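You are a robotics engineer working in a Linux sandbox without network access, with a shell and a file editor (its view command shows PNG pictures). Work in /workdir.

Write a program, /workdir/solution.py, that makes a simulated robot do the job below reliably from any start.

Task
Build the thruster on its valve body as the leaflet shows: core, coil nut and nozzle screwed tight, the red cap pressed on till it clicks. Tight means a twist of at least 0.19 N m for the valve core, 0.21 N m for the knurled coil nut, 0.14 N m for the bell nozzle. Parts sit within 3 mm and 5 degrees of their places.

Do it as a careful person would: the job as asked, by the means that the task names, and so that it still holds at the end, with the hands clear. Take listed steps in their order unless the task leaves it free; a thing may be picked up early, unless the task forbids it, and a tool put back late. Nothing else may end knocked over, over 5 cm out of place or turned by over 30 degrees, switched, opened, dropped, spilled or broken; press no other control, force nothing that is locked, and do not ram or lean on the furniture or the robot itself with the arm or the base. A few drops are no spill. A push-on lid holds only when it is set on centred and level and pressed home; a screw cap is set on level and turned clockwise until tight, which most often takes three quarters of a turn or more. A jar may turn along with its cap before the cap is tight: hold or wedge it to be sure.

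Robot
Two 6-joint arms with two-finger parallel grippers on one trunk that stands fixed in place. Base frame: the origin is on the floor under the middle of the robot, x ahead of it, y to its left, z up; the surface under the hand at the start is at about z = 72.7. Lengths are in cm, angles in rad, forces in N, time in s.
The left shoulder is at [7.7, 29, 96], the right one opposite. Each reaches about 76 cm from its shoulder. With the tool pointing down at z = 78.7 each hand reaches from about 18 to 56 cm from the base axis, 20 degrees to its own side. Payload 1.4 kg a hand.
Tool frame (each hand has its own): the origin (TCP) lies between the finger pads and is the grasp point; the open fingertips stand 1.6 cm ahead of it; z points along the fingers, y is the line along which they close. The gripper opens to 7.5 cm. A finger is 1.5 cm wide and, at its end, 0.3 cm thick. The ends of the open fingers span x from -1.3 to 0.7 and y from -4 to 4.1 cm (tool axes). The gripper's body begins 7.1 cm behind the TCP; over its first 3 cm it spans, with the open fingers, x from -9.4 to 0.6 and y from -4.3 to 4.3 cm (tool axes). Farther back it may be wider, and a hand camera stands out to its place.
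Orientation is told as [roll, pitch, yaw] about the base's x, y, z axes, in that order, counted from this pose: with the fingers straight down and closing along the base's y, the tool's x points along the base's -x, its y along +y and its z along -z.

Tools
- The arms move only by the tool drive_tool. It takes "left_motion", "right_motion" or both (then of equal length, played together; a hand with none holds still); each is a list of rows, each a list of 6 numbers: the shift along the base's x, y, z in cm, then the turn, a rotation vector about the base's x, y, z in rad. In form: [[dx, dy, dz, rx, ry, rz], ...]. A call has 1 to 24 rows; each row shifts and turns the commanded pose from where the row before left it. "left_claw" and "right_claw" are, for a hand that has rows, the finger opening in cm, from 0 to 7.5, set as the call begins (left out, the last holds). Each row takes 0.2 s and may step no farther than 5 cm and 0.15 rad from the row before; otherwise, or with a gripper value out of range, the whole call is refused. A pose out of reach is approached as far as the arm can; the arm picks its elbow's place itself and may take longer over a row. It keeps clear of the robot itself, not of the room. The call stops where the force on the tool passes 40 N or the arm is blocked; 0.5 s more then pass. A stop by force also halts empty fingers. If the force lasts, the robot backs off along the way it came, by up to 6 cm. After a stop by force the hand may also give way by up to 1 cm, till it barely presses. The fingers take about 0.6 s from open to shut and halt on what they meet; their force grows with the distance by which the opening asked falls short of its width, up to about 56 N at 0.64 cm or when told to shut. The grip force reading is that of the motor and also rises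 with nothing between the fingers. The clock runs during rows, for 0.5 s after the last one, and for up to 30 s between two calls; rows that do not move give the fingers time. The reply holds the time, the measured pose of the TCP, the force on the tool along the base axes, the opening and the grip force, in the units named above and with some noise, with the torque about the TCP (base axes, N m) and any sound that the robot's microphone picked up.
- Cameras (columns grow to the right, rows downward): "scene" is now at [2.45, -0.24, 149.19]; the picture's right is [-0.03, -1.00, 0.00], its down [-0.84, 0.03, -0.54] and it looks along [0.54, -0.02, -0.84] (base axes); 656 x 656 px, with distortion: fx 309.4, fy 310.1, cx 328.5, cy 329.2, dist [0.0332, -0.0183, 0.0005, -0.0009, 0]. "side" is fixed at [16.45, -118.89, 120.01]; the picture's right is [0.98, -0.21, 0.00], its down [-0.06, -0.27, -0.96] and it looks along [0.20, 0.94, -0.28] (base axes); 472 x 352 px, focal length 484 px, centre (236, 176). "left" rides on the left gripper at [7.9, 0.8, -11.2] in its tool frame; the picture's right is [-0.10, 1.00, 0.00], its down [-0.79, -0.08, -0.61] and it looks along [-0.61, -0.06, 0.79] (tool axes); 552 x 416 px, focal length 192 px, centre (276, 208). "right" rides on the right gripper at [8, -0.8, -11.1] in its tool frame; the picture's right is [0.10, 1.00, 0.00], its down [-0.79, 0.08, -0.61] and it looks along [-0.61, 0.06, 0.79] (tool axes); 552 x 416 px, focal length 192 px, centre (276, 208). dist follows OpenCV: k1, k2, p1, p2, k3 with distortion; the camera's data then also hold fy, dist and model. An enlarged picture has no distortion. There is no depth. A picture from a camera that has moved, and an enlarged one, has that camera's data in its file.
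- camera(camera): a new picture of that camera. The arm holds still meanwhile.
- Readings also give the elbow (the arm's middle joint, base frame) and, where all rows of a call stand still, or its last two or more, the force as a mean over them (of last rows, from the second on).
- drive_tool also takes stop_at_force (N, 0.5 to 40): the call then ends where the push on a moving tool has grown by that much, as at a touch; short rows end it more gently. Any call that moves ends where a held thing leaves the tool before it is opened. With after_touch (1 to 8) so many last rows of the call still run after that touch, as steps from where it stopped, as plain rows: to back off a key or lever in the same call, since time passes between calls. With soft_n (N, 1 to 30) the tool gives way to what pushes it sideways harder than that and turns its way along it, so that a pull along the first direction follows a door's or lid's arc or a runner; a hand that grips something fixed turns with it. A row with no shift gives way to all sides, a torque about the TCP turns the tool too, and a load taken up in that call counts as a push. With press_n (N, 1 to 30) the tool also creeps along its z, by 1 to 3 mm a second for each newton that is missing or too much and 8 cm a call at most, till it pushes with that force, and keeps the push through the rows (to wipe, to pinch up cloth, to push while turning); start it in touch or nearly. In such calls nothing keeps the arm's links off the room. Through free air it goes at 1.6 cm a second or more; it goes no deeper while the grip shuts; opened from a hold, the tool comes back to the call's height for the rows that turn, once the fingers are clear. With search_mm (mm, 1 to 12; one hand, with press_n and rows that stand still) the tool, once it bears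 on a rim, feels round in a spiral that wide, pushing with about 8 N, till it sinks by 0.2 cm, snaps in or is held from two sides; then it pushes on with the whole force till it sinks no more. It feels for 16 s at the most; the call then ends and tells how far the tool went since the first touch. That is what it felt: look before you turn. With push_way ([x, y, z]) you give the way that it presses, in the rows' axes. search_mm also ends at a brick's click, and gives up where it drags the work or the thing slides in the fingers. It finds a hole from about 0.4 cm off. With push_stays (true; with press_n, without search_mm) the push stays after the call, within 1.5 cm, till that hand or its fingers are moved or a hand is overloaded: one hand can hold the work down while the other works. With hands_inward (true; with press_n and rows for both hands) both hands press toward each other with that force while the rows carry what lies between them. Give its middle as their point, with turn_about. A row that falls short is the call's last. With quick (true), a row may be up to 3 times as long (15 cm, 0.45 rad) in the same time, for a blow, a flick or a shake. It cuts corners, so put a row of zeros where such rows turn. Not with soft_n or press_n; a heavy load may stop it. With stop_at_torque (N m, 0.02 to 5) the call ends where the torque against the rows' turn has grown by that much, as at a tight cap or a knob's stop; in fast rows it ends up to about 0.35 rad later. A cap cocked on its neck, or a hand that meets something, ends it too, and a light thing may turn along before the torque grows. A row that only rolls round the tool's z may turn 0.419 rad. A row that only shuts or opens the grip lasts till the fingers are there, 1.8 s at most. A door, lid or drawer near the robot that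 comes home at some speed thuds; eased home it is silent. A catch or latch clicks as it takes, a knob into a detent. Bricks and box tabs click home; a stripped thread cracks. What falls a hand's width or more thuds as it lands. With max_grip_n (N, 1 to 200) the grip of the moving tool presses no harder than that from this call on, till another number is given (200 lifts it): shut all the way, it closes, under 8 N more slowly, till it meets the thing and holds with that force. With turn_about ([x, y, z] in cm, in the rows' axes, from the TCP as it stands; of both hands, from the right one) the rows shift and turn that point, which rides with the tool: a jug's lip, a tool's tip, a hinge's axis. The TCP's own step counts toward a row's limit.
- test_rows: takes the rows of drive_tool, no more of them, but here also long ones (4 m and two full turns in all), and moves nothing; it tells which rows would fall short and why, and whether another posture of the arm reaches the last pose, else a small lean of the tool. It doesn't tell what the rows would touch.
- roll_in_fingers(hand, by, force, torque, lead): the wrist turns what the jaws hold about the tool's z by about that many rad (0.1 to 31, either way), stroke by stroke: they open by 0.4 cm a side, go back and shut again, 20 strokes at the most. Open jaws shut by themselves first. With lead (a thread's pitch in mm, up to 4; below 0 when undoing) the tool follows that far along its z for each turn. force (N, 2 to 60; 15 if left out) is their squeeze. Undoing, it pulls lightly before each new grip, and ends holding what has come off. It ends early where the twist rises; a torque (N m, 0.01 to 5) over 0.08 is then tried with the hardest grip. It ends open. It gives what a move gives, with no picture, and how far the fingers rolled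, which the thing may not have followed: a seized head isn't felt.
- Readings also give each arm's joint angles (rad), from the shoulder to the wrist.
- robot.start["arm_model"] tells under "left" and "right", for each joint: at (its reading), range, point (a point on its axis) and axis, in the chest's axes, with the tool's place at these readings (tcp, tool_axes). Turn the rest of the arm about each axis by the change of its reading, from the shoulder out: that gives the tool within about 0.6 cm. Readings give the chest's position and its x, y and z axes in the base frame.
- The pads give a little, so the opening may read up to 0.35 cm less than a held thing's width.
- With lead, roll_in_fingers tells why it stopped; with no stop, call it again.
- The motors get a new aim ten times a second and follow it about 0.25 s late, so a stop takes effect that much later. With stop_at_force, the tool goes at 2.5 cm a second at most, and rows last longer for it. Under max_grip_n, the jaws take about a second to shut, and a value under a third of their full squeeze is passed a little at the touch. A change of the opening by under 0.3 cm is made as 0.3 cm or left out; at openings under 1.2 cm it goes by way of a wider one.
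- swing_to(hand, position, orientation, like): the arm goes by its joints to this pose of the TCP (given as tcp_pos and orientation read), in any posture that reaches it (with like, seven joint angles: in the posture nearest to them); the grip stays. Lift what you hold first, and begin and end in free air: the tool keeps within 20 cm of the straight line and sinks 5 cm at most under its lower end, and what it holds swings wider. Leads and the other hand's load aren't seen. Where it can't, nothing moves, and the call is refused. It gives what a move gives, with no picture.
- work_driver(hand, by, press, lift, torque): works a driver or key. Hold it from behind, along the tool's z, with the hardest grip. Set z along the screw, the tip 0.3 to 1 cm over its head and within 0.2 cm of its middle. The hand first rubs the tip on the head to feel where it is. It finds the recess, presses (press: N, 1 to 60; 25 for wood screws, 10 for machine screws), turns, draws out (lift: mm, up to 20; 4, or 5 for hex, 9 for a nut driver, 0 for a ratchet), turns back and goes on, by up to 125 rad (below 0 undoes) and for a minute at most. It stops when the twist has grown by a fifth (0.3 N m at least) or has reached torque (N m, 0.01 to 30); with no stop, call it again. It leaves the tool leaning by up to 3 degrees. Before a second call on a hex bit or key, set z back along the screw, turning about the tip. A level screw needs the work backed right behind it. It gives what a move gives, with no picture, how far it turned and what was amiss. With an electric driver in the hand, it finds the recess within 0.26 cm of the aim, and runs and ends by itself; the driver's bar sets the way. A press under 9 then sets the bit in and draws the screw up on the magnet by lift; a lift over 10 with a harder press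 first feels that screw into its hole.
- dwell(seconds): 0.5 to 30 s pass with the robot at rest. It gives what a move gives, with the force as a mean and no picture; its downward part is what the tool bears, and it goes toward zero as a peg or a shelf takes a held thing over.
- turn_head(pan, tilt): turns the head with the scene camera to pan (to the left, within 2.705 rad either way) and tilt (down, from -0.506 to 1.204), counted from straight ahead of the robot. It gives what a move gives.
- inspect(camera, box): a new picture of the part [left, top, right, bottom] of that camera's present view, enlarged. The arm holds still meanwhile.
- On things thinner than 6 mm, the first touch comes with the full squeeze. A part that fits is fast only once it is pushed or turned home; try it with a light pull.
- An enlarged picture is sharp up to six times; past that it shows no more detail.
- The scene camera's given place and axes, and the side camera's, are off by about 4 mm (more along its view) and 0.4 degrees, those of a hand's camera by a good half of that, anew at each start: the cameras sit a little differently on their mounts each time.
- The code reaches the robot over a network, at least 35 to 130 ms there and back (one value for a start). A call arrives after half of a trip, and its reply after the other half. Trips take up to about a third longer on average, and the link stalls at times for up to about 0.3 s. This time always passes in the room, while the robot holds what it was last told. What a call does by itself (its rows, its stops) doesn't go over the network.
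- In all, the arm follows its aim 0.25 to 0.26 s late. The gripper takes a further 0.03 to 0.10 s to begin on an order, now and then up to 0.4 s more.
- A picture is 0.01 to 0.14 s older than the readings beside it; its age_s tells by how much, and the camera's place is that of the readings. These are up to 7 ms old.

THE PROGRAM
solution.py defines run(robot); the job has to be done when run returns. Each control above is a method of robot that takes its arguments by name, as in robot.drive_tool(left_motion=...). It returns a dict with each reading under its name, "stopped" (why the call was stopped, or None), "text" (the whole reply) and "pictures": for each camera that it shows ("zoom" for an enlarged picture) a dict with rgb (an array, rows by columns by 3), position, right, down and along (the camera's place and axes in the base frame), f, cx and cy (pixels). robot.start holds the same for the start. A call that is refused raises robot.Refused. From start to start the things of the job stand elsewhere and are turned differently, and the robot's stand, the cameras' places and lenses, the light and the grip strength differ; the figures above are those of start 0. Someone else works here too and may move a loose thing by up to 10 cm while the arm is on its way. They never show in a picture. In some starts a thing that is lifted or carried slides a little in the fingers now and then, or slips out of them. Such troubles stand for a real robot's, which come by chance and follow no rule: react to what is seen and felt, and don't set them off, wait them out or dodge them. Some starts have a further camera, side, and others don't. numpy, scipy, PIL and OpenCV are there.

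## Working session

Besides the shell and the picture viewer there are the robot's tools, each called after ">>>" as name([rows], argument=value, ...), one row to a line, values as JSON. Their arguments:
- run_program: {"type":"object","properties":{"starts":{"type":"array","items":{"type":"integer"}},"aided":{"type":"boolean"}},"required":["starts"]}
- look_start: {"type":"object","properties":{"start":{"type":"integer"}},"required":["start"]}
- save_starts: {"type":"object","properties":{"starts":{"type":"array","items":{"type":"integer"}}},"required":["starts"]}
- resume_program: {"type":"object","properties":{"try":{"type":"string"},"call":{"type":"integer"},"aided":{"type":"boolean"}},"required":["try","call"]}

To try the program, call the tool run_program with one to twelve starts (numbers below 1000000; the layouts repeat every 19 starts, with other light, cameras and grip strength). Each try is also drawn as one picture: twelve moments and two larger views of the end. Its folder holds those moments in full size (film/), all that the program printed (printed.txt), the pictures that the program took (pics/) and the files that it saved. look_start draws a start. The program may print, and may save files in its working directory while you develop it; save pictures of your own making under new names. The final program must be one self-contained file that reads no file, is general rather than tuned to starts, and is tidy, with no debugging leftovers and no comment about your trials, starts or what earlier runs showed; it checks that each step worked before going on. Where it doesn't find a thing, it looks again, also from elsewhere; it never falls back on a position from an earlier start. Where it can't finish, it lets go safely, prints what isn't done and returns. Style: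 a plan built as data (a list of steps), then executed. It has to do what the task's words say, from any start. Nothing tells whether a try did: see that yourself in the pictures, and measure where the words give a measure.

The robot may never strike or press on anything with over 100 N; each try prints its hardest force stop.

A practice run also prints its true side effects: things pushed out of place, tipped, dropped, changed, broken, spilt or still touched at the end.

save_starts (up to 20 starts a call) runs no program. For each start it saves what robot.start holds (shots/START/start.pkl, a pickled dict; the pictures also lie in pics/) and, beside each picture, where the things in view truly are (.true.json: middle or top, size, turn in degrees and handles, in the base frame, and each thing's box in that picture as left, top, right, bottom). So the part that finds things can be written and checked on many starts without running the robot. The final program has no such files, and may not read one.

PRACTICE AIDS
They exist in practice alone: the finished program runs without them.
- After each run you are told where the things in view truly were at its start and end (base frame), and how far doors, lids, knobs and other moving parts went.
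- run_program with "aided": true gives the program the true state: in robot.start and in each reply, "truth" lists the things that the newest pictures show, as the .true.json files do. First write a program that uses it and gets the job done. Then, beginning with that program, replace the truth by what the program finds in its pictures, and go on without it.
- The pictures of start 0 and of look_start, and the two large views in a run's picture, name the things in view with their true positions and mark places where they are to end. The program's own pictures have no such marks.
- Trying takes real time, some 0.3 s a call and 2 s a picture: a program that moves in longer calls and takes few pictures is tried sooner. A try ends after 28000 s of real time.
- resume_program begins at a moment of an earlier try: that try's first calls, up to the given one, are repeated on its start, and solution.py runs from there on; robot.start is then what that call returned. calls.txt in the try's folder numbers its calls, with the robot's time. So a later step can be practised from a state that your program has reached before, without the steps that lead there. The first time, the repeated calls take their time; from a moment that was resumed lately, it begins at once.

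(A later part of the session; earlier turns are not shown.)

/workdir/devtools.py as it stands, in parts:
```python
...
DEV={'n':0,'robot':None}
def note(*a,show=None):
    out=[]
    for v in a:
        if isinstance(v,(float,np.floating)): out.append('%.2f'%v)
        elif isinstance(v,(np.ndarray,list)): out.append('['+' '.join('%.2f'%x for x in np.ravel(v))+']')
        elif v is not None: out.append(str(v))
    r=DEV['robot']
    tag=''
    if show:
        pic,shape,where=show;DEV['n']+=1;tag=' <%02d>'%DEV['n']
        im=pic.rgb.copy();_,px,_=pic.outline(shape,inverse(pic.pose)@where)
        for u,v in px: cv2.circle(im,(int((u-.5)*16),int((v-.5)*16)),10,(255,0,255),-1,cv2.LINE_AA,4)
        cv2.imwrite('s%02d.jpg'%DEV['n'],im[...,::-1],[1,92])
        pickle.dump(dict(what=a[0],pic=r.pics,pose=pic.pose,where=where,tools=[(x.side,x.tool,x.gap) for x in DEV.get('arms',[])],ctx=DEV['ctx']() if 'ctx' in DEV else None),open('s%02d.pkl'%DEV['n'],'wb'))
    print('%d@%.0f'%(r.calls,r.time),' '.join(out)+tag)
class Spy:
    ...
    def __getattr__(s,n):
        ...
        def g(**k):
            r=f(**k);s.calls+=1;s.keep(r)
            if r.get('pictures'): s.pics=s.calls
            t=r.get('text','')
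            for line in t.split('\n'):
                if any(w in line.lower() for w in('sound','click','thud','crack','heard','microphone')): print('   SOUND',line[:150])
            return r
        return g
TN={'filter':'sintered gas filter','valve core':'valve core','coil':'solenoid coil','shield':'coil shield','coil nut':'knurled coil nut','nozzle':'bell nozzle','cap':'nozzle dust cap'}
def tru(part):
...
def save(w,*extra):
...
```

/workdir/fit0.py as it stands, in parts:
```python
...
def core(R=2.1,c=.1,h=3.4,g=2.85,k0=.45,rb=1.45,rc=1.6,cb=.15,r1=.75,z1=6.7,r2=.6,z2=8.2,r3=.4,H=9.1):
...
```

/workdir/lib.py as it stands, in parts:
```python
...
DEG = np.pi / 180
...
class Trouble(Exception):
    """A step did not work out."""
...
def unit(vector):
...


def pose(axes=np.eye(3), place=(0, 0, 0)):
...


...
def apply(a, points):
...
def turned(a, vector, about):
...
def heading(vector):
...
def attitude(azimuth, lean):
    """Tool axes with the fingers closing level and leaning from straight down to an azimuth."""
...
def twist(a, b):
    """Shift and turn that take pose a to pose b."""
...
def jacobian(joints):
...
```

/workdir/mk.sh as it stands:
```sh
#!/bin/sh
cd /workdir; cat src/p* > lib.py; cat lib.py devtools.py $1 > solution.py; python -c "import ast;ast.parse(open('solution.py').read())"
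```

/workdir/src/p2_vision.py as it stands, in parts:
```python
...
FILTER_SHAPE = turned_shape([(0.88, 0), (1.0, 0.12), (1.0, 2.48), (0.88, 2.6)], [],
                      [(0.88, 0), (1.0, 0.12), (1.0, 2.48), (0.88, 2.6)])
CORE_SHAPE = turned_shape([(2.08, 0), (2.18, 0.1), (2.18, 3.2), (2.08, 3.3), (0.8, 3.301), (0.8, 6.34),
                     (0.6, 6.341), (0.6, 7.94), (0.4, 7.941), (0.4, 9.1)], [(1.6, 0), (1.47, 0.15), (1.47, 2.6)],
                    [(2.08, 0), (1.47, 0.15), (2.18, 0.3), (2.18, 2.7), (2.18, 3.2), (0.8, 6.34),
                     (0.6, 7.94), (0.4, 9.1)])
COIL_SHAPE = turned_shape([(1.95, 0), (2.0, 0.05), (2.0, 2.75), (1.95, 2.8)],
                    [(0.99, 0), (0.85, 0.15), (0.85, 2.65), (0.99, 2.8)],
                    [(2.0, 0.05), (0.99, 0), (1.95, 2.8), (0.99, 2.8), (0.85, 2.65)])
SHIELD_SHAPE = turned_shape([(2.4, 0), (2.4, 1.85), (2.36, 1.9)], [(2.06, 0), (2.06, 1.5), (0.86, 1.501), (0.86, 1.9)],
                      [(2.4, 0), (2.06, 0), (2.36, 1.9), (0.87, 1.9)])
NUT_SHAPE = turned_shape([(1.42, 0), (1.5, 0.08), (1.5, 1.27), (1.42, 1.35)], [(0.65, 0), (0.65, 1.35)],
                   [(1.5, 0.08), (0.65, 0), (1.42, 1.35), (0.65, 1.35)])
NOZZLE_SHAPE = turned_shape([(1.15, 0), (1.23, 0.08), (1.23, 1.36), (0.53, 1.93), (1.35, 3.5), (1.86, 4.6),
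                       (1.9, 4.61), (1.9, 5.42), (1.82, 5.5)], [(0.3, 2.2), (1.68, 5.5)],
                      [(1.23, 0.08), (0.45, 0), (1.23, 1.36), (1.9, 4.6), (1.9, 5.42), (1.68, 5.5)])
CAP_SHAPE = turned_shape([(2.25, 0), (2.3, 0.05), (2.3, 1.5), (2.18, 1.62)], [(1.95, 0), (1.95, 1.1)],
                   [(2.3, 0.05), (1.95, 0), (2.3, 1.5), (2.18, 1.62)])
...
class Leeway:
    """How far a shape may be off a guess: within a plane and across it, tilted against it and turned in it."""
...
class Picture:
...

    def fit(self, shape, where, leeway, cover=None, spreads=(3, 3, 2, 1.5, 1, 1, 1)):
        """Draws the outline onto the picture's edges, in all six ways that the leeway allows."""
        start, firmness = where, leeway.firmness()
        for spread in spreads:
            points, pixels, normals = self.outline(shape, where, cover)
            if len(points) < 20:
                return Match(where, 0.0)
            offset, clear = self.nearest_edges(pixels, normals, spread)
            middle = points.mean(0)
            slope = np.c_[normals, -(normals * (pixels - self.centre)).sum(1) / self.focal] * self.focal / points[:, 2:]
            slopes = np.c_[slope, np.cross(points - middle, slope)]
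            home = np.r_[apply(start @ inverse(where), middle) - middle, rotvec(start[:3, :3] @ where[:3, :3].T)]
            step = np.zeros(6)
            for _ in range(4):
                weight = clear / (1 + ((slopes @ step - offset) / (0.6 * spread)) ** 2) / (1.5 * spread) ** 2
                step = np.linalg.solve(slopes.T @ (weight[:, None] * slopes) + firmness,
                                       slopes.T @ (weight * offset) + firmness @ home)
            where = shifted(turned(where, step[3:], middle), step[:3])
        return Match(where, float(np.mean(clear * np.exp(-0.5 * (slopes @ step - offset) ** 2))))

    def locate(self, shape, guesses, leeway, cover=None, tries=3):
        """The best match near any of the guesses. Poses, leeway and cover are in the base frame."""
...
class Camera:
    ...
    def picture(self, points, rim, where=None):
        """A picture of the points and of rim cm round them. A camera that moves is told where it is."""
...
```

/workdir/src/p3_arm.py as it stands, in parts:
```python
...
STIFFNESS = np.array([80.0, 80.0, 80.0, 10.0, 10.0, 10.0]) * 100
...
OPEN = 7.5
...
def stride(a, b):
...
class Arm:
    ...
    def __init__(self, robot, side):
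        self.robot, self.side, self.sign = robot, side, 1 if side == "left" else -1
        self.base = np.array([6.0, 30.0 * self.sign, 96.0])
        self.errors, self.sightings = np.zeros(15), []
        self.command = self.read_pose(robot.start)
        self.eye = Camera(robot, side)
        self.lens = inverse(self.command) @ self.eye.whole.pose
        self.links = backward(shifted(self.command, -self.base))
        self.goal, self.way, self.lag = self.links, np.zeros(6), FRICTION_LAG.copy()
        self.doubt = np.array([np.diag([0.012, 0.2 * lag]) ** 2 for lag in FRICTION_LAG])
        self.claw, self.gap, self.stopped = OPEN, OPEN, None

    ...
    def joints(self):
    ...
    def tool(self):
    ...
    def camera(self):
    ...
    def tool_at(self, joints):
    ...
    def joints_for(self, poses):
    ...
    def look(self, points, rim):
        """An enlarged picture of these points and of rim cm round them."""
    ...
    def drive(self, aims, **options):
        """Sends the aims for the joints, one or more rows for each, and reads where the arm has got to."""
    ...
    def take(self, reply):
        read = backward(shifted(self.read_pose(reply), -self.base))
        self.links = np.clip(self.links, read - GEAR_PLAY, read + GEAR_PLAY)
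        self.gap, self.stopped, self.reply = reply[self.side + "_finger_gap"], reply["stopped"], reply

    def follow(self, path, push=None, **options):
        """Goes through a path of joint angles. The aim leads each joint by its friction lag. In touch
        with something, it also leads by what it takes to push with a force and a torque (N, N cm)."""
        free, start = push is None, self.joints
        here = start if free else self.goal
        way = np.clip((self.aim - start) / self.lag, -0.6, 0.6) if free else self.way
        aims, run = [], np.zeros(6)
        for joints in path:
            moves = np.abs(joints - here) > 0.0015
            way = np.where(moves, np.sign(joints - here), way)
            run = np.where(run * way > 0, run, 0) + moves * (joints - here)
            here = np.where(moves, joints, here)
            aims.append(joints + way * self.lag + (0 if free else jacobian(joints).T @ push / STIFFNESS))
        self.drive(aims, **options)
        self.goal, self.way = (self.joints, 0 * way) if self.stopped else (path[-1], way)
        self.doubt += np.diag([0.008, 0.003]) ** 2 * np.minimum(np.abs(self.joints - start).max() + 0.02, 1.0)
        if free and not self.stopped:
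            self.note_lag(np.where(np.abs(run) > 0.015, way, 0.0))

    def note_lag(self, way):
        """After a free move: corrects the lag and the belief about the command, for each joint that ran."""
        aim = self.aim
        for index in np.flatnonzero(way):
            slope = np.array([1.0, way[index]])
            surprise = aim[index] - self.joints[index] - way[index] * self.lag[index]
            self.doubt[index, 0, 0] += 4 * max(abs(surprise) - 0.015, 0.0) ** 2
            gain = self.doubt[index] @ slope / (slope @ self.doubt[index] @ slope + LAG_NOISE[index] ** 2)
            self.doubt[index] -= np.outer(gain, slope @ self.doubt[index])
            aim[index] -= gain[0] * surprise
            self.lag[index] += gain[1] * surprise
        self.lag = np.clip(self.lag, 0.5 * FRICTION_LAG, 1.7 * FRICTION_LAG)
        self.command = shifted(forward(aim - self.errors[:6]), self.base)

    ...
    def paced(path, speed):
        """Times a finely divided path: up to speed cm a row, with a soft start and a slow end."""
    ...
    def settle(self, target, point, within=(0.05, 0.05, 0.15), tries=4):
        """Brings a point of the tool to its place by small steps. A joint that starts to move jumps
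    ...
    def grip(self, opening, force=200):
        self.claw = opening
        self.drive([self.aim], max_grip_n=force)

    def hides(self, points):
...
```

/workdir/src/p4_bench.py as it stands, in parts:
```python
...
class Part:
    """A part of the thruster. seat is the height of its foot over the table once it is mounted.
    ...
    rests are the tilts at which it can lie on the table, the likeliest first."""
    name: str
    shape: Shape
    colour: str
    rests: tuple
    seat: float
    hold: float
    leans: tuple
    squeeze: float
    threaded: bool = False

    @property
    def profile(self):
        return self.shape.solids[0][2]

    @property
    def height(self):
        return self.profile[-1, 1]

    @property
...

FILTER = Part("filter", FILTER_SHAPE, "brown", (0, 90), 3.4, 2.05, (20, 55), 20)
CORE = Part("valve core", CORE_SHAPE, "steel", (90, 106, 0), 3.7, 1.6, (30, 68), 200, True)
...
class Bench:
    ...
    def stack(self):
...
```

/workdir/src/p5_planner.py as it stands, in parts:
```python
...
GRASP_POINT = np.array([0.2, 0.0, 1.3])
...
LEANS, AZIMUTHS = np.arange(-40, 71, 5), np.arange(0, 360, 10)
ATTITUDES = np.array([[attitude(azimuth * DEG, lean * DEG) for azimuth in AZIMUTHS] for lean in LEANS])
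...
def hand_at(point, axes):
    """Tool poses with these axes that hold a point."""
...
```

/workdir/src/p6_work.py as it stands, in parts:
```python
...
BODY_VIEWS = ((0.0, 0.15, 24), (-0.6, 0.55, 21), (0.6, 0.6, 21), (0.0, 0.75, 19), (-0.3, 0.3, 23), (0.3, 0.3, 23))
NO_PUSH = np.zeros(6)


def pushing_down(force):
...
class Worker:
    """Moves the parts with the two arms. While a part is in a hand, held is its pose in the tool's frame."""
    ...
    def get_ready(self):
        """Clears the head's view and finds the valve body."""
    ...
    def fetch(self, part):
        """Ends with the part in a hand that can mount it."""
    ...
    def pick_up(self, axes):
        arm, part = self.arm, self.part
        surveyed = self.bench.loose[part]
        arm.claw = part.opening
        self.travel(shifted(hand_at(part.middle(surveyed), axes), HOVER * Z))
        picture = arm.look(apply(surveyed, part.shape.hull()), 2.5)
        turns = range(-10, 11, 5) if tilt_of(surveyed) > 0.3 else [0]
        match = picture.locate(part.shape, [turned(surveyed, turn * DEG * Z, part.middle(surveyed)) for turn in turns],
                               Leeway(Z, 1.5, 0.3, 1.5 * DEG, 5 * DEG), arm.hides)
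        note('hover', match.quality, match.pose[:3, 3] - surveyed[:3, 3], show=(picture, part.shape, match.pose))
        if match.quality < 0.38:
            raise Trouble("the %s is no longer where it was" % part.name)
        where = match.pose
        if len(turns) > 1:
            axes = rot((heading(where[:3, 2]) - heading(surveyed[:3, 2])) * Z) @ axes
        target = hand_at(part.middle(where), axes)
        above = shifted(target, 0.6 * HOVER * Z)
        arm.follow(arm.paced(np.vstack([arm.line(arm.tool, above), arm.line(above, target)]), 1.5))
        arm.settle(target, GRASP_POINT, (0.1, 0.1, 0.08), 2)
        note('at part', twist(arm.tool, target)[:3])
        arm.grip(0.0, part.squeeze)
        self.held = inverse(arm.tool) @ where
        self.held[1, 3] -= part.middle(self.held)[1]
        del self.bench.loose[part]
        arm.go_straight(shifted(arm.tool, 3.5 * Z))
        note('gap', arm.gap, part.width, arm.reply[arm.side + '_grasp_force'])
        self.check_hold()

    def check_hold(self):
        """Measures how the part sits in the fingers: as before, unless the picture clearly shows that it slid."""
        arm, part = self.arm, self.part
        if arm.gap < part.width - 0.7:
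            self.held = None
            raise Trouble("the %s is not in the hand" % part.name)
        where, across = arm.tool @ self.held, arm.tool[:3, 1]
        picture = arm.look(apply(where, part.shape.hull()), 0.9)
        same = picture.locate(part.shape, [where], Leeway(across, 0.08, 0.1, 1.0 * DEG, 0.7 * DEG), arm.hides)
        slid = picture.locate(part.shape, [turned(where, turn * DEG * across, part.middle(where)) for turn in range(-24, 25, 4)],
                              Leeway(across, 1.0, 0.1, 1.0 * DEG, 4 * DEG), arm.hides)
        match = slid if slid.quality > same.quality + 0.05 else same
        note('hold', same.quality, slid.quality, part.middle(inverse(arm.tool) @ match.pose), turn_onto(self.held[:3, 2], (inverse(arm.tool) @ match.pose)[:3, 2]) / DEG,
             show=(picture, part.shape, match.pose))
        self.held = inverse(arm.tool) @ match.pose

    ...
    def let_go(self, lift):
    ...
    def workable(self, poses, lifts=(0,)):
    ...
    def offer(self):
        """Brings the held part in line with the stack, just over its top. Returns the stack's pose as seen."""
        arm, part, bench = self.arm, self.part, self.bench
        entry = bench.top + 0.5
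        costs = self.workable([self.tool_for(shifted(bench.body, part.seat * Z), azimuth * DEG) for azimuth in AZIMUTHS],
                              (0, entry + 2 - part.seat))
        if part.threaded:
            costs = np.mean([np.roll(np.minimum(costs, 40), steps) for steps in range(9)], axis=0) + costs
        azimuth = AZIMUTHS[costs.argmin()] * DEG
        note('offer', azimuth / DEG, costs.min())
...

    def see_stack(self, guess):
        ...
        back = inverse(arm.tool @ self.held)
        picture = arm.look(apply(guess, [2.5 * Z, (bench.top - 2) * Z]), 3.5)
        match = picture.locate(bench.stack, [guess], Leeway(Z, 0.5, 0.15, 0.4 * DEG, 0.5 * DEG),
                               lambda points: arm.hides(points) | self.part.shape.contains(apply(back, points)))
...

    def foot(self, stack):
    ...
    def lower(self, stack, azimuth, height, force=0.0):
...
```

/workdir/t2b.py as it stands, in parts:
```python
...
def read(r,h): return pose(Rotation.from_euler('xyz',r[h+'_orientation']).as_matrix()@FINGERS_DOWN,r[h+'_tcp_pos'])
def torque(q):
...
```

```bash
cd /workdir; export OMP_NUM_THREADS=1 OPENBLAS_NUM_THREADS=1
python - <<'E'
s=open('src/p3_arm.py').read()
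s=s.replace('''            aims.append(joints + way * self.lag + (0 if free else jacobian(joints).T @ push / STIFFNESS))''','''            aims.append(joints + way * self.lag + self.bend(joints, push))''')
s=s.replace('''np.clip((self.aim - start) / self.lag, -0.6, 0.6) if free''','''np.clip((self.aim - start - self.bend(start)) / self.lag, -0.6, 0.6) if free''')
s=s.replace('''        aim = self.aim
        for index in np.flatnonzero(way):''','''        aim, unbent = self.aim, self.joints + self.bend(self.joints)
        for index in np.flatnonzero(way):''')
s=s.replace("aim[index] - self.joints[index] - way[index]","aim[index] - unbent[index] - way[index]")
s=s.replace('''    def follow(self, path''','''    def bend(self, joints, push=None):
        """How far the soft joints give under the hand's load and under a push."""
        wrench = np.r_[self.load * Z, 0, 0, 0] + (0 if push is None else push)
        return jacobian(joints).T @ wrench / STIFFNESS if wrench.any() else np.zeros(6)

    def follow(self, path''')
s=s.replace("self.claw, self.gap, self.stopped = OPEN, OPEN, None","self.claw, self.gap, self.load, self.stopped = OPEN, OPEN, 0.0, None")
s=s.replace('''        self.claw = opening
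        self.drive([self.aim], max_grip_n=force)
''','''        aim = self.aim - self.bend(self.joints)
        self.claw, self.load = opening, 0.0
        self.drive([aim], max_grip_n=force)
''')
open('src/p3_arm.py','w').write(s)

s=open('src/p2_vision.py').read()
s=s.replace("spreads=(3, 3, 2, 1.5, 1, 1, 1)","spreads=(4, 3, 3, 2, 1.5, 1, 1, 1)")
open('src/p2_vision.py','w').write(s)

s=open('src/p4_bench.py').read()
s=s.replace('''    squeeze: float
    threaded: bool = False
''','''    squeeze: float
    weight: float
    thread: float = 0.0
''')
a=s.index('FILTER = Part(');b=s.index('PARTS = ')
s=s[:a]+'''FILTER = Part("filter", FILTER_SHAPE, "brown", (0, 90), 3.4, 2.05, (20, 55), 20, 0.3)
CORE = Part("valve core", CORE_SHAPE, "steel", (90, 106, 0), 3.45, 1.6, (30, 68), 200, 3.0, 0.45)
COIL = Part("coil", COIL_SHAPE, "blue", (0, 90), 6.75, 1.4, (20, 60), 30, 1.0)
SHIELD = Part("shield", SHIELD_SHAPE, "yellow", (0, 180, 90), 8.05, 1.0, (20, 60), 20, 0.3)
NUT = Part("coil nut", NUT_SHAPE, "black", (0, 90), 9.95, 0.8, (20, 60), 30, 0.3, 0.3)
NOZZLE = Part("nozzle", NOZZLE_SHAPE, "steel", (80, 0, 180), 11.4, 5.0, (30, 60), 200, 0.8, 0.3)
CAP = Part("cap", CAP_SHAPE, "red", (0, 180, 90), 15.8, 0.9, (20, 60), 15, 0.1)
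'''+s[b:]
open('src/p4_bench.py','w').write(s)
s=open('src/p5_planner.py').read().replace('part.threaded','part.thread')
open('src/p5_planner.py','w').write(s)

s=open('src/p6_work.py').read().replace('part.threaded','part.thread')
s=s.replace('''        del self.bench.loose[part]
''','''        del self.bench.loose[part]
        arm.load = part.weight
''')
s=s.replace('''            self.held = None
            raise Trouble("the %s is not in the hand"''','''            self.held, arm.load = None, 0.0
            raise Trouble("the %s is not in the hand"''')
s=s.replace('''(bench.top - 2) * Z]), 3.5)
        match = picture.locate(bench.stack, [guess], Leeway(Z, 0.5, 0.15, 0.4 * DEG, 0.5 * DEG),''','''(bench.top - 2) * Z]), 4.5)
        sight = unit(apply(guess, bench.top / 2 * Z) - arm.camera[:3, 3])
        match = picture.locate(bench.stack, [guess], Leeway(sight, 0.7, 0.25, 0.4 * DEG, 0.4 * DEG),''')
s+='''
    def arc(self, point, lean, start, end):
        """The joint angles along a turn of the hand round a point, from one azimuth to another."""
        return self.arm.joints_for(hand_at(point, np.array([attitude(azimuth, lean) for azimuth in np.linspace(start, end, 30)])))

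    def best_stroke(self, point):
        """The lean, and the azimuths from and to which the hand can best turn a part clockwise."""
        costs = np.minimum(self.workable(hand_at(point, ATTITUDES)), 1e3)
        costs += np.where((LEANS >= 30) & (LEANS <= 50), ((LEANS - 40) / 20) ** 2, 1e3)[:, None]
        best = (np.inf,)
        for steps in range(3, 14):
            worst = np.max([np.roll(costs, step, 1) for step in range(steps + 1)], axis=0)
            row, column = np.unravel_index(worst.argmin(), worst.shape)
            best = min(best, (worst.min() + 80 / steps, LEANS[row], AZIMUTHS[column], AZIMUTHS[column] - 10 * steps))
        note('stroke', *best)
        return np.array(best[1:]) * DEG

    def screw(self, stack, azimuth, torque):
        """Turns the held part onto its thread, and on in strokes until it takes the torque."""
        arm, part = self.arm, self.part
        axis, start = stack[:3, 3], arm.tool_at(arm.goal)
        poses = [turned(start, -angle * DEG * Z, axis) for angle in range(0, 101, 5)]
        reach = int(np.argmax(np.r_[self.workable(poses), np.inf] > 12))
        arm.follow(arm.paced(arm.joints_for(poses[:max(reach, 4)]), 3.0), pushing_down(3.0), stop_at_torque=torque)
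        note('first stroke', reach * 5, self.foot(stack), arm.stopped, truth=(self, part))
        point = apply(stack, (part.seat + part.thread / 2 + part.hold) * Z)
        lean, first, last = self.best_stroke(point)
        stops = 0
        for _ in range(int(9 * np.pi / (first - last))):
            arm.grip(part.width + 1.6)
            self.held = None
            axes, here = attitude(first, lean), arm.tool
            now = first - (first - heading(here[:3, 2]) + 0.5) % (2 * np.pi) + 0.5
            leaning, held_at = np.arccos(-here[2, 2]), apply(here, GRASP_POINT)
            back = [hand_at(held_at + min(3 * share, 1) * (point - held_at),
                            attitude(now + share * (first - now), leaning + share * (lean - leaning)))
                    for share in np.linspace(0, 1, 30)]
            arm.follow(arm.paced(arm.joints_for(back), 4.2))
            e = twist(arm.tool, back[-1])[:3]
            arm.grip(0.0)
            before = arm.tool
            arm.follow(arm.paced(self.arc(point, lean, first, last), 4.2), pushing_down(1.0), stop_at_torque=torque)
            turn = -twist(before, arm.tool)[5]
            note('stroke', e, arm.gap, turn / DEG, apply(arm.tool, GRASP_POINT) - point, arm.reply[arm.side + '_torque'][2], 'STOP' if arm.stopped else '', truth=(self, part))
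            stops = stops + 1 if arm.stopped else 0
            if stops == 2:
                return
        raise Trouble("the %s does not come tight" % part.name)
'''
open('src/p6_work.py','w').write(s)
s=open('devtools.py').read()
s=s.replace("def note(*a,show=None):\n    out=[]","def note(*a,show=None,truth=None):\n    out=[]\n    if truth and 'truth' in DEV['robot'].start and DEV.get('truth',True):\n        truth[0].arm.look(apply(truth[0].bench.body,truth[0].bench.top*Z),7);a=a+('T',tru(truth[1]))")
s=s.replace("""            t=r.get('text','')
            for line in t.split('\\n'):
                if any(w in line.lower() for w in('sound','click','thud','crack','heard','microphone')): print('   SOUND',line[:150])
""","""            for key in r:
                if key not in s.start and key not in('pictures','text','stopped','truth') and 'mean' not in key: print('   KEY',key,str(r[key])[:150])
            for line in r.get('text','').split('\\n'):
                if any(w in line.lower() for w in('sound','click','thud','crack','heard','microphone')): print('   SOUND',line[:150])
""")
open('devtools.py','w').write(s)
E
cat > e8.py <<'E'
def run(robot):
    robot=Spy(robot);w=Worker(robot);DEV['arms']=w.arms;w.get_ready()
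    for p in (FILTER,CORE,COIL,SHIELD,NUT,NOZZLE,CAP):
        save(w)
        w.fetch(p);st,az=w.offer();a=w.arm
        save(w,st,az)
        end=p.seat+p.thread
        for h in ([end+1.5] if w.bench.top>end+2 else [])+[end+.5,end-.1,end-.3]:
            w.lower(st,az,h,2.0*(h<end));note(truth=(w,p))
        if p.thread: w.screw(st,az,0.3)
        w.let_go(max(w.bench.top,p.seat+p.height)-p.seat-p.hold+2.5);w.bench.mounted[p]=p.seat;note(truth=(w,p))
    save(w)
E
./mk.sh e8.py
```

```text
(no output)
```

>>> run_program(starts=[1], aided=true)

```text
start 1: the program crashed; ended at 239 s after 131 calls; force stops 0; side effects: th core is still touched; picture: runs/016_start1/film.png
truly, at the start (base frame, cm): sintered gas filter middle [29.2, -4.6, 74.0], turned 83.0 degrees; solenoid coil middle [54.0, 12.5, 74.1], turned 57.0 degrees; coil shield middle [57.9, -22.1, 73.6], turned 166.0 degrees; valve core middle [41.1, -17.0, 74.8], turned 112.0 degrees; knurled coil nut middle [50.2, -31.3, 73.4], turned -69.0 degrees; bell nozzle middle [52.6, 31.4, 74.3], turned 123.0 degrees; nozzle dust cap middle [42.7, 11.3, 73.5], turned -147.0 degrees
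truly, at the end (base frame, cm): sintered gas filter middle [52.0, -6.0, 77.4], turned 1.0 degrees; solenoid coil middle [54.0, 12.5, 74.1], turned 57.0 degrees; coil shield middle [57.9, -22.1, 73.6], turned 166.0 degrees; valve core middle [52.0, -6.0, 80.7], turned -14.0 degrees; knurled coil nut middle [50.2, -31.3, 73.4], turned -69.0 degrees; bell nozzle middle [52.6, 31.4, 74.3], turned 123.0 degrees; nozzle dust cap middle [42.7, 11.3, 73.5], turned -147.0 degrees; leaflet middle [71.5, 14.9, 86.0], turned -99.0 degrees
allow a turn about the tool's z of [3.142, -1.047]
   KEY right joints allow a turn about the tool's z of [3.316, -0.698]
   KEY right joints allow a turn about the tool's z of [3.316, -0.698]
   KEY right joints allow a turn about the tool's z of [0.698, -3.491]
   KEY 2.21 times; it has an f, cx and cy of its own 
116@203 stroke [-0.15 -0.14 -0.11] 4.12 131.70 [0.14 -0.31 0.02] 0.07  T [52.0, -6.0, 80.8] y-158.0 t0
   KEY right joints allow a turn about the tool's z of [0.698, -3.491]
   KEY right joints allow a turn about the tool's z of [3.316, -0.873]
   KEY right joints allow a turn about the tool's z of [3.316, -0.873]
   KEY right joints allow a turn about the tool's z of [1.396, -2.618]
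   KEY stopped in row 16 (right hand) the torque grew by the amount asked; the commanded pose is now the measured one
   KEY 2.23 times; it has an f, cx and cy of its own 
121@218 stroke [0.07 0.21 0.01] 4.12 101.48 [0.01 -0.39 0.01] -0.10 STOP T [52.0, -6.0, 80.8] y110.0 t0
   KEY right joints allow a turn about the tool's z of [1.396, -2.618]
   KEY right joints allow a turn about the tool's z of [3.491, -0.698]
   KEY right joints allow a turn about the tool's z of [3.491, -0.698]
   KEY right joints allow a turn about the tool's z of [0.698, -3.491]
   KEY 2.20 times; it has an f, cx and cy of its own 
126@230 stroke [0.05 -0.26 0.03] 4.09 132.68 [0.21 -0.39 -0.08] 0.09  T [52.0, -6.0, 80.7] y-23.0 t0
   KEY right joints allow a turn about the tool's z of [0.698, -3.491]
   KEY right joints allow a turn about the tool's z of [3.316, -0.873]
   KEY right joints allow a turn about the tool's z of [3.316, -0.873]
   KEY right joints allow a turn about the tool's z of [3.142, -1.047]
   KEY stopped in row 4 (right hand) the torque grew by the amount asked; the commanded pose is now the measured one
   KEY 2.24 times; it has an f, cx and cy of its own 
131@239 stroke [0.09 0.06 0.05] 4.12 10.28 [-0.02 -0.22 0.06] -0.08 STOP T [52.0, -6.0, 80.7] y-14.0 t0
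Traceback (most recent call last):
  File "solution.py", line 1306, in run
    if p.thread: w.screw(st,az,0.3)
                 ~~~~~~~^^^^^^^^^^^
  File "solution.py", line 1235, in screw
    raise Trouble("the %s does not come tight" % part.name)
<run_path>.Trouble: the valve core does not come tight
```

```bash
cd /workdir; sed -i "/for key in r:/,+1d" devtools.py; grep -v KEY runs/016_start1/printed.txt | sed -n '9,48p' | cut -c1-170
```

```text
13@31 travel [0.31 0.27 -0.39]
14@31 hover 0.85 [-0.09 0.36 -0.04] <01>
17@35 at part [0.01 -0.01 0.17]
19@38 gap 1.88 2.00 15.80
20@38 hold 0.74 0.74 [0.08 -0.04 1.18] [0.07 -0.13 -0.06] <02>
20@38 offer 30.00 0.11
21@42 travel [-0.03 0.01 -0.24]
22@42 hold 0.74 0.75 [0.09 -0.04 1.17] [0.02 -0.11 -0.02] <03>
23@42 stack 0.73 [-0.05 -0.11 -0.04 -0.41 -0.19 -0.09] foot [0.11 0.02 7.14] <04>
25@45 stack 0.69 [0.08 0.01 0.00 -0.14 -0.36 -0.25] foot [-0.05 -0.10 5.57] <05>
29@49 settled [-0.04 -0.04 4.99]
STATE 29
30@50 lower 3.90 0.00 [0.03 -0.08 3.80] [-1.00 0.50 -0.10]
31@50 T [52.0, -6.0, 77.8] y1.0 t0
32@52 lower 3.30 2.00 [-0.03 -0.10 3.28] [-2.50 -0.30 6.40]
33@52 T [52.0, -6.0, 77.4] y1.0 t0
34@53 lower 3.10 2.00 [-0.03 -0.10 3.26] [-2.90 -0.90 7.50]
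35@53 T [52.0, -6.0, 77.4] y1.0 t0
38@56 T [52.0, -6.0, 77.4] y1.0 t0
STATE 38
39@61 travel [-0.47 0.57 -1.45]
41@61 grasp valve core right 1.27 False
43@71 travel [0.90 -0.23 1.73]
44@71 hover 0.56 [-0.37 -0.09 -0.25] <06>
47@75 at part [-0.10 -0.12 -0.04]
49@78 gap 4.14 4.36 52.80
50@78 hold 0.62 0.62 [0.28 -0.03 1.27] [0.56 0.17 -0.85] <07>
50@78 offer 60.00 0.31
51@84 travel [-1.04 -0.77 -0.87]
52@84 hold 0.54 0.54 [0.33 -0.03 1.22] [0.03 0.27 -0.05] <08>
53@84 stack 0.60 [-0.10 -0.21 -0.13 -0.48 -0.07 -0.19] foot [1.16 0.87 9.30] <09>
56@87 stack 0.55 [0.03 0.15 0.08 -0.25 -0.27 0.46] foot [-0.08 -0.37 6.86] <10>
61@92 settled [0.03 0.00 6.48]
STATE 61
62@94 lower 5.40 0.00 [-0.07 -0.06 5.35] [0.80 -0.80 -0.40]
63@94 T [52.0, -6.2, 82.7] y-120.0 t1
64@95 lower 4.40 0.00 [0.00 -0.04 4.31] [0.00 0.10 -0.50]
65@95 T [52.0, -6.1, 81.7] y-120.0 t1
66@96 lower 3.80 2.00 [0.02 -0.08 3.71] [1.20 0.60 2.50]
67@96 T [52.0, -6.0, 81.1] y-119.0 t0
```

```bash
cd /workdir; grep -v KEY runs/016_start1/printed.txt | sed -n '49,68p' | cut -c1-170
```

```text
68@97 lower 3.60 2.00 [0.02 -0.08 3.68] [1.00 0.10 3.50]
69@97 T [52.0, -6.0, 81.1] y-119.0 t0
71@102 first stroke 105 [-0.01 -0.25 3.62] T [52.0, -6.0, 81.1] y141.0 t0
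71@102 stroke 6.38 40 90 -40
76@112 stroke [0.31 0.19 0.88] 4.14 5.81 [-0.05 -0.34 -0.80] -0.11 STOP T [52.0, -6.0, 81.1] y146.0 t0
81@122 stroke [-0.13 -0.08 -0.11] 4.12 132.54 [0.09 -0.25 0.00] 0.06  T [52.0, -6.0, 81.0] y14.0 t0
86@139 stroke [-0.01 0.20 0.14] 4.12 130.26 [-0.11 -0.14 -0.07] 0.03  T [52.0, -6.0, 81.0] y-110.0 t0
91@148 stroke [-0.04 0.02 0.06] 4.09 10.42 [-0.04 -0.16 0.05] -0.07 STOP T [52.0, -6.0, 81.0] y-114.0 t0
96@161 stroke [0.00 -0.10 -0.16] 4.12 132.47 [0.11 -0.33 0.07] 0.10  T [52.0, -6.0, 80.9] y113.0 t0
101@170 stroke [0.08 0.19 0.30] 4.14 7.63 [-0.06 -0.28 -0.17] -0.08 STOP T [52.0, -6.0, 80.9] y110.0 t0
106@182 stroke [-0.13 -0.10 -0.16] 4.09 132.29 [0.05 -0.29 0.07] 0.07  T [52.0, -6.0, 80.8] y-22.0 t0
111@192 stroke [-0.01 0.25 0.20] 4.09 10.63 [-0.10 -0.31 -0.08] -0.09 STOP T [52.0, -6.0, 80.8] y-26.0 t0
116@203 stroke [-0.15 -0.14 -0.11] 4.12 131.70 [0.14 -0.31 0.02] 0.07  T [52.0, -6.0, 80.8] y-158.0 t0
121@218 stroke [0.07 0.21 0.01] 4.12 101.48 [0.01 -0.39 0.01] -0.10 STOP T [52.0, -6.0, 80.8] y110.0 t0
126@230 stroke [0.05 -0.26 0.03] 4.09 132.68 [0.21 -0.39 -0.08] 0.09  T [52.0, -6.0, 80.7] y-23.0 t0
131@239 stroke [0.09 0.06 0.05] 4.12 10.28 [-0.02 -0.22 0.06] -0.08 STOP T [52.0, -6.0, 80.7] y-14.0 t0
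Traceback (most recent call last):
```

```bash
cd /workdir; export OMP_NUM_THREADS=1 OPENBLAS_NUM_THREADS=1
python - <<'E'
s=open('src/p6_work.py').read()
a=s.index("    def arc(");
s=s[:a]+'''    def best_stroke(self, point):
        """The lean, and the azimuths from and to which the hand can best turn a part clockwise."""
        costs = np.minimum(self.workable(hand_at(point, ATTITUDES)), 1e3)
        costs += np.where((LEANS >= 30) & (LEANS <= 50), ((LEANS - 40) / 20) ** 2, 1e3)[:, None]
        best = (np.inf,)
        for steps in range(4, 15):
            worst = np.max([np.roll(costs, step, 1) for step in range(steps + 1)], axis=0)
            row, column = np.unravel_index(worst.argmin(), worst.shape)
            best = min(best, (worst.min() + 80 / steps, LEANS[row], AZIMUTHS[column], AZIMUTHS[column] - 10 * steps))
        note('stroke', *best)
        return np.array(best[1:]) * DEG

    def turn(self, start, axis, angle, force, **options):
        """Turns the hand clockwise about the stack's axis, from where it is to an angle past a start pose."""
        arm = self.arm
        done = heading(start[:3, 1]) - heading(arm.tool_at(arm.goal)[:3, 1])
        done = (done + 1) % (2 * np.pi) - 1
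        path = arm.joints_for([turned(start, -part * Z, axis) for part in np.linspace(done, angle, 30)])
        arm.follow(arm.paced(path, 4.2), pushing_down(force), **options)
        return (heading(start[:3, 1]) - heading(arm.tool[:3, 1]) + 1) % (2 * np.pi) - 1

    def reach_back(self, point, lean, azimuth):
        """Opens the fingers, swings them back round the part and takes hold again."""
        arm = self.arm
        arm.grip(self.part.width + 1.6)
        self.held, here = None, arm.tool
        behind = (azimuth - heading(here[:3, 2]) + 1) % (2 * np.pi) - 1
        leaning, spot = np.arccos(-here[2, 2]), apply(here, GRASP_POINT)
        back = [hand_at(spot + min(3 * share, 1) * (point - spot),
                        attitude(azimuth - behind + share * (behind + RUN_UP), leaning + share * (lean - leaning)))
                for share in np.linspace(0, 1, 30)]
        start = hand_at(point, attitude(azimuth, lean))
        arm.follow(np.vstack([arm.paced(arm.joints_for(back), 4.2), arm.paced(arm.line(back[-1], start), 2.0)]))
        if abs(arm.tool[2, 3] - start[2, 3]) > 0.2 or stride(arm.tool, start)[0] > 0.4:
            arm.settle(start, GRASP_POINT, (0.2, 0.2, 0.1), 2)
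        note('back', twist(arm.tool, start)[:3])
        arm.grip(0.0)
        return start

    def screw(self, stack, azimuth, torque):
        """Turns the held part onto its thread, and on in strokes until it takes the torque."""
        arm, part = self.arm, self.part
        axis, start = stack[:3, 3], arm.tool_at(arm.goal)
        costs = self.workable([turned(start, -angle * DEG * Z, axis) for angle in range(0, 121, 5)])
        reach = max(np.argmax(np.r_[costs, np.inf] > 12) - 1, 3) * 5 * DEG
        total = self.turn(start, axis, reach, 3.0)
        note('first stroke', reach / DEG, self.foot(stack), arm.stopped, truth=(self, part))
        point = apply(stack, (part.seat + part.thread / 2 + part.hold) * Z)
        lean, first, last = self.best_stroke(point)
        idle, sweep = [arm.torque], first - last - 2 * RUN_UP
        while total < 10 * np.pi:
            start, done = self.reach_back(point, lean, first - RUN_UP), 0.0
            while done < sweep - PROOF_TURN / 2:
                done = self.turn(start, axis, sweep, 1.0, stop_at_torque=torque + 0.15)
                note('stroke', arm.gap, done / DEG, apply(arm.tool, GRASP_POINT) - point, arm.torque, 'STOP' if arm.stopped else '', truth=(self, part))
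                if not arm.stopped and arm.torque < np.median(idle) + 0.15:
                    idle.append(arm.torque)
                    break
                asked = done + PROOF_TURN
                done = self.turn(start, axis, asked, 1.0)
                note('proof', (asked - done) / DEG, arm.torque, np.median(idle), (total + done) / DEG, truth=(self, part))
                if arm.torque > np.median(idle) + torque + 0.05:
                    return
            total += done
        raise Trouble("the %s does not come tight" % part.name)
'''
s=s.replace("NO_PUSH = np.zeros(6)\n","NO_PUSH = np.zeros(6)\nRUN_UP, PROOF_TURN = 3 * DEG, 9 * DEG\n")
open('src/p6_work.py','w').write(s)
s=open('src/p3_arm.py').read()
s=s.replace('''reply["stopped"], reply
''','''reply["stopped"], reply
        self.torque = reply[self.side + "_torque"][2]
''')
open('src/p3_arm.py','w').write(s)
s=open('src/p4_bench.py').read()
s=s.replace("200, 3.0, 0.45","200, 1.6, 0.45").replace("30, 1.0)","30, 0.5)").replace("200, 0.8, 0.3","200, 0.4, 0.3").replace("20, 0.3)","20, 0.1)").replace("30, 0.3, 0.3","30, 0.1, 0.3")
open('src/p4_bench.py','w').write(s)
s=open('devtools.py').read()
s=s.replace("            if r.get('pictures'): s.pics=s.calls\n","            if r.get('pictures'): s.pics=s.calls\n            if n=='drive_tool':\n                with open('drives.pkl','ab') as o: pickle.dump((s.calls,k,{a:b for a,b in r.items() if a not in('pictures','text','truth')},[(x.side,x.load) for x in DEV.get('arms',[])]),o)\n")
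open('devtools.py','w').write(s)
E
sed -i 's/w.screw(st,az,0.3)/w.screw(st,az,0.21)/' e8.py; ./mk.sh e8.py
```

```text
(no output)
```

>>> run_program(starts=[1,5], aided=true)

```text
start 1: the program crashed; ended at 38 s after 19 calls; force stops 0; side effects: none; picture: runs/017_start1/film.png
truly, at the start (base frame, cm): sintered gas filter middle [29.2, -4.6, 74.0], turned 83.0 degrees; solenoid coil middle [54.0, 12.5, 74.1], turned 57.0 degrees; coil shield middle [57.9, -22.1, 73.6], turned 166.0 degrees; valve core middle [41.1, -17.0, 74.8], turned 112.0 degrees; knurled coil nut middle [50.2, -31.3, 73.4], turned -69.0 degrees; bell nozzle middle [52.6, 31.4, 74.3], turned 123.0 degrees; nozzle dust cap middle [42.7, 11.3, 73.5], turned -147.0 degrees
truly, at the end (base frame, cm): sintered gas filter middle [23.4, -4.7, 74.0], turned 83.0 degrees; solenoid coil middle [54.0, 12.5, 74.1], turned 57.0 degrees; coil shield middle [57.9, -22.1, 73.6], turned 166.0 degrees; valve core middle [41.1, -17.0, 74.8], turned 112.0 degrees; knurled coil nut middle [50.2, -31.3, 73.4], turned -69.0 degrees; bell nozzle middle [52.6, 31.4, 74.3], turned 123.0 degrees; nozzle dust cap middle [42.7, 11.3, 73.5], turned -147.0 degrees
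STATE 4
6@7 grasp filter right 0.39 False
7@18 travel [-0.28 -0.39 0.33]
8@18 calib right 0.81 [0.18 1.04 0.52 0.05 -0.05 0.02]
9@21 travel [0.68 0.23 0.78]
10@21 calib right 0.67 [-0.10 -0.12 0.29 -0.01 -0.01 0.00]
11@25 travel [0.02 -0.03 0.04]
12@25 calib right 0.78 [-0.08 -0.03 0.03 -0.00 0.00 0.00]
13@30 travel [0.28 0.20 -0.38]
14@30 hover 0.86 [-0.07 0.30 -0.06] <01>
17@34 at part [0.12 0.03 0.05]
19@38 gap 0.00 2.00 9.70
Traceback (most recent call last):
  File "solution.py", line 1321, in run
    w.fetch(p);st,az=w.offer();a=w.arm
    ~~~~~~~^^^
  File "solution.py", line 1072, in fetch
    self.pick_up(grasp.axes)
    ~~~~~~~~~~~~^^^^^^^^^^^^
  File "solution.py", line 1105, in pick_up
    self.check_hold()
    ~~~~~~~~~~~~~~~^^
  File "solution.py", line 1112, in check_hold
    raise Trouble("the %s is not in the hand" % part.name)
<run_path>.Trouble: the filter is not in the hand

start 5: the program crashed; ended at 594 s after 331 calls; force stops 0; side effects: th core is still touched; picture: runs/017_start5/film.png
truly, at the start (base frame, cm): sintered gas filter middle [25.1, 12.6, 74.0], turned -83.0 degrees; solenoid coil middle [54.4, 24.8, 74.1], turned 119.0 degrees; coil shield middle [54.2, -30.0, 73.6], turned 93.0 degrees; valve core middle [40.9, -18.4, 74.8], turned 116.0 degrees; knurled coil nut middle [30.2, 0.1, 73.4], turned -103.0 degrees; bell nozzle middle [48.3, -7.2, 74.3], turned 123.0 degrees; nozzle dust cap middle [42.9, 45.5, 73.5], turned 14.0 degrees; mirror segment middle [39.0, -57.0, 73.5], turned -96.0 degrees; mirror segment middle [47.5, -57.0, 73.5], turned -76.0 degrees; mirror segment middle [39.0, -66.0, 73.5], turned -70.0 degrees; mirror segment middle [47.5, -66.0, 73.5], turned -87.0 degrees;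 leaflet middle [71.5, 12.9, 86.0], turned -89.0 degrees
truly, at the end (base frame, cm): sintered gas filter middle [52.0, 4.0, 77.4], turned -142.0 degrees; solenoid coil middle [52.0, 4.0, 80.8], turned 142.0 degrees; coil shield middle [52.0, 4.0, 81.6], turned -177.0 degrees; valve core middle [52.0, 4.0, 80.7], turned -130.0 degrees; knurled coil nut middle [51.3, -3.7, 73.4], turned -71.0 degrees; bell nozzle middle [48.2, -7.6, 74.3], turned 120.0 degrees; nozzle dust cap middle [42.9, 45.5, 73.5], turned 14.0 degrees; leaflet middle [71.5, 12.9, 86.0], turned -89.0 degrees; mirror segment middle [39.0, -57.0, 73.5], turned -96.0 degrees; mirror segment middle [39.0, -66.0, 73.5], turned -70.0 degrees; mirror segment middle [47.5, -57.0, 73.5], turned -76.0 degrees; mirror segment middle [47.5, -66.0, 73.5], turned -87.0 degrees
.06 134.63 [-0.31 -0.31 -0.20] 0.22  T [51.3, -3.7, 73.4] y-71.0 t0
249@402 proof -0.93 0.10 0.04 395.59 T [51.3, -3.7, 73.4] y-71.0 t0
252@410 back [-0.10 0.05 -0.17]
255@418 stroke 1.06 134.44 [-0.28 -0.22 -0.19] 0.19  T [51.3, -3.7, 73.4] y-71.0 t0
257@420 proof -0.93 0.10 0.04 539.95 T [51.3, -3.7, 73.4] y-71.0 t0
260@429 back [0.06 -0.04 0.03]
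263@437 stroke 1.06 134.42 [-0.29 -0.21 -0.28] 0.20  T [51.3, -3.7, 73.4] y-71.0 t0
265@439 proof -1.03 0.07 0.04 684.41 T [51.3, -3.7, 73.4] y-71.0 t0
268@447 back [-0.04 0.04 -0.10]
271@455 stroke 1.06 134.33 [-0.30 -0.35 -0.16] 0.22  T [51.3, -3.7, 73.4] y-71.0 t0
273@457 proof -0.65 0.11 0.04 828.38 T [51.3, -3.7, 73.4] y-71.0 t0
276@465 back [0.00 -0.04 0.01]
279@474 stroke 1.06 134.31 [-0.28 -0.21 -0.29] 0.19  T [51.3, -3.7, 73.4] y-71.0 t0
281@476 proof -1.19 0.10 0.04 972.88 T [51.3, -3.7, 73.4] y-71.0 t0
284@484 back [0.01 0.03 -0.08]
287@493 stroke 1.06 134.84 [-0.28 -0.19 -0.19] 0.21  T [51.3, -3.7, 73.4] y-71.0 t0
289@495 proof -1.06 0.11 0.04 1117.78 T [51.3, -3.7, 73.4] y-71.0 t0
292@504 back [0.04 0.02 -0.12]
295@511 stroke 1.06 134.63 [-0.30 -0.36 -0.20] 0.23  T [51.3, -3.7, 73.4] y-71.0 t0
297@513 proof -1.04 0.13 0.04 1262.45 T [51.3, -3.7, 73.4] y-71.0 t0
300@521 back [-0.03 -0.01 0.09]
303@531 stroke 1.06 134.26 [-0.25 -0.16 -0.33] 0.22  T [51.3, -3.7, 73.4] y-71.0 t0
305@533 proof -0.91 0.08 0.04 1406.63 T [51.3, -3.7, 73.4] y-71.0 t0
310@544 back [-0.11 -0.05 -0.11]
313@554 stroke 1.06 133.75 [-0.32 -0.52 -0.14] 0.22  T [51.3, -3.7, 73.4] y-71.0 t0
315@556 proof 0.06 0.09 0.04 1549.31 T [51.3, -3.7, 73.4] y-71.0 t0
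318@564 back [-0.11 -0.11 0.13]
321@573 stroke 1.06 135.08 [-0.29 -0.15 -0.44] 0.19  T [51.3, -3.7, 73.4] y-71.0 t0
323@575 proof -1.57 0.12 0.04 1694.97 T [51.3, -3.7, 73.4] y-71.0 t0
326@583 back [-0.06 -0.06 -0.15]
329@592 stroke 1.06 134.55 [-0.28 -0.24 -0.17] 0.23  T [51.3, -3.7, 73.4] y-71.0 t0
331@594 proof -0.92 0.09 0.04 1839.44 T [51.3, -3.7, 73.4] y-71.0 t0
Traceback (most recent call last):
  File "solution.py", line 1326, in run
    if p.thread: w.screw(st,az,0.21)
                 ~~~~~~~^^^^^^^^^^^^
  File "solution.py", line 1255, in screw
    raise Trouble("the %s does not come tight" % part.name)
<run_path>.Trouble: the coil nut does not come tight
```

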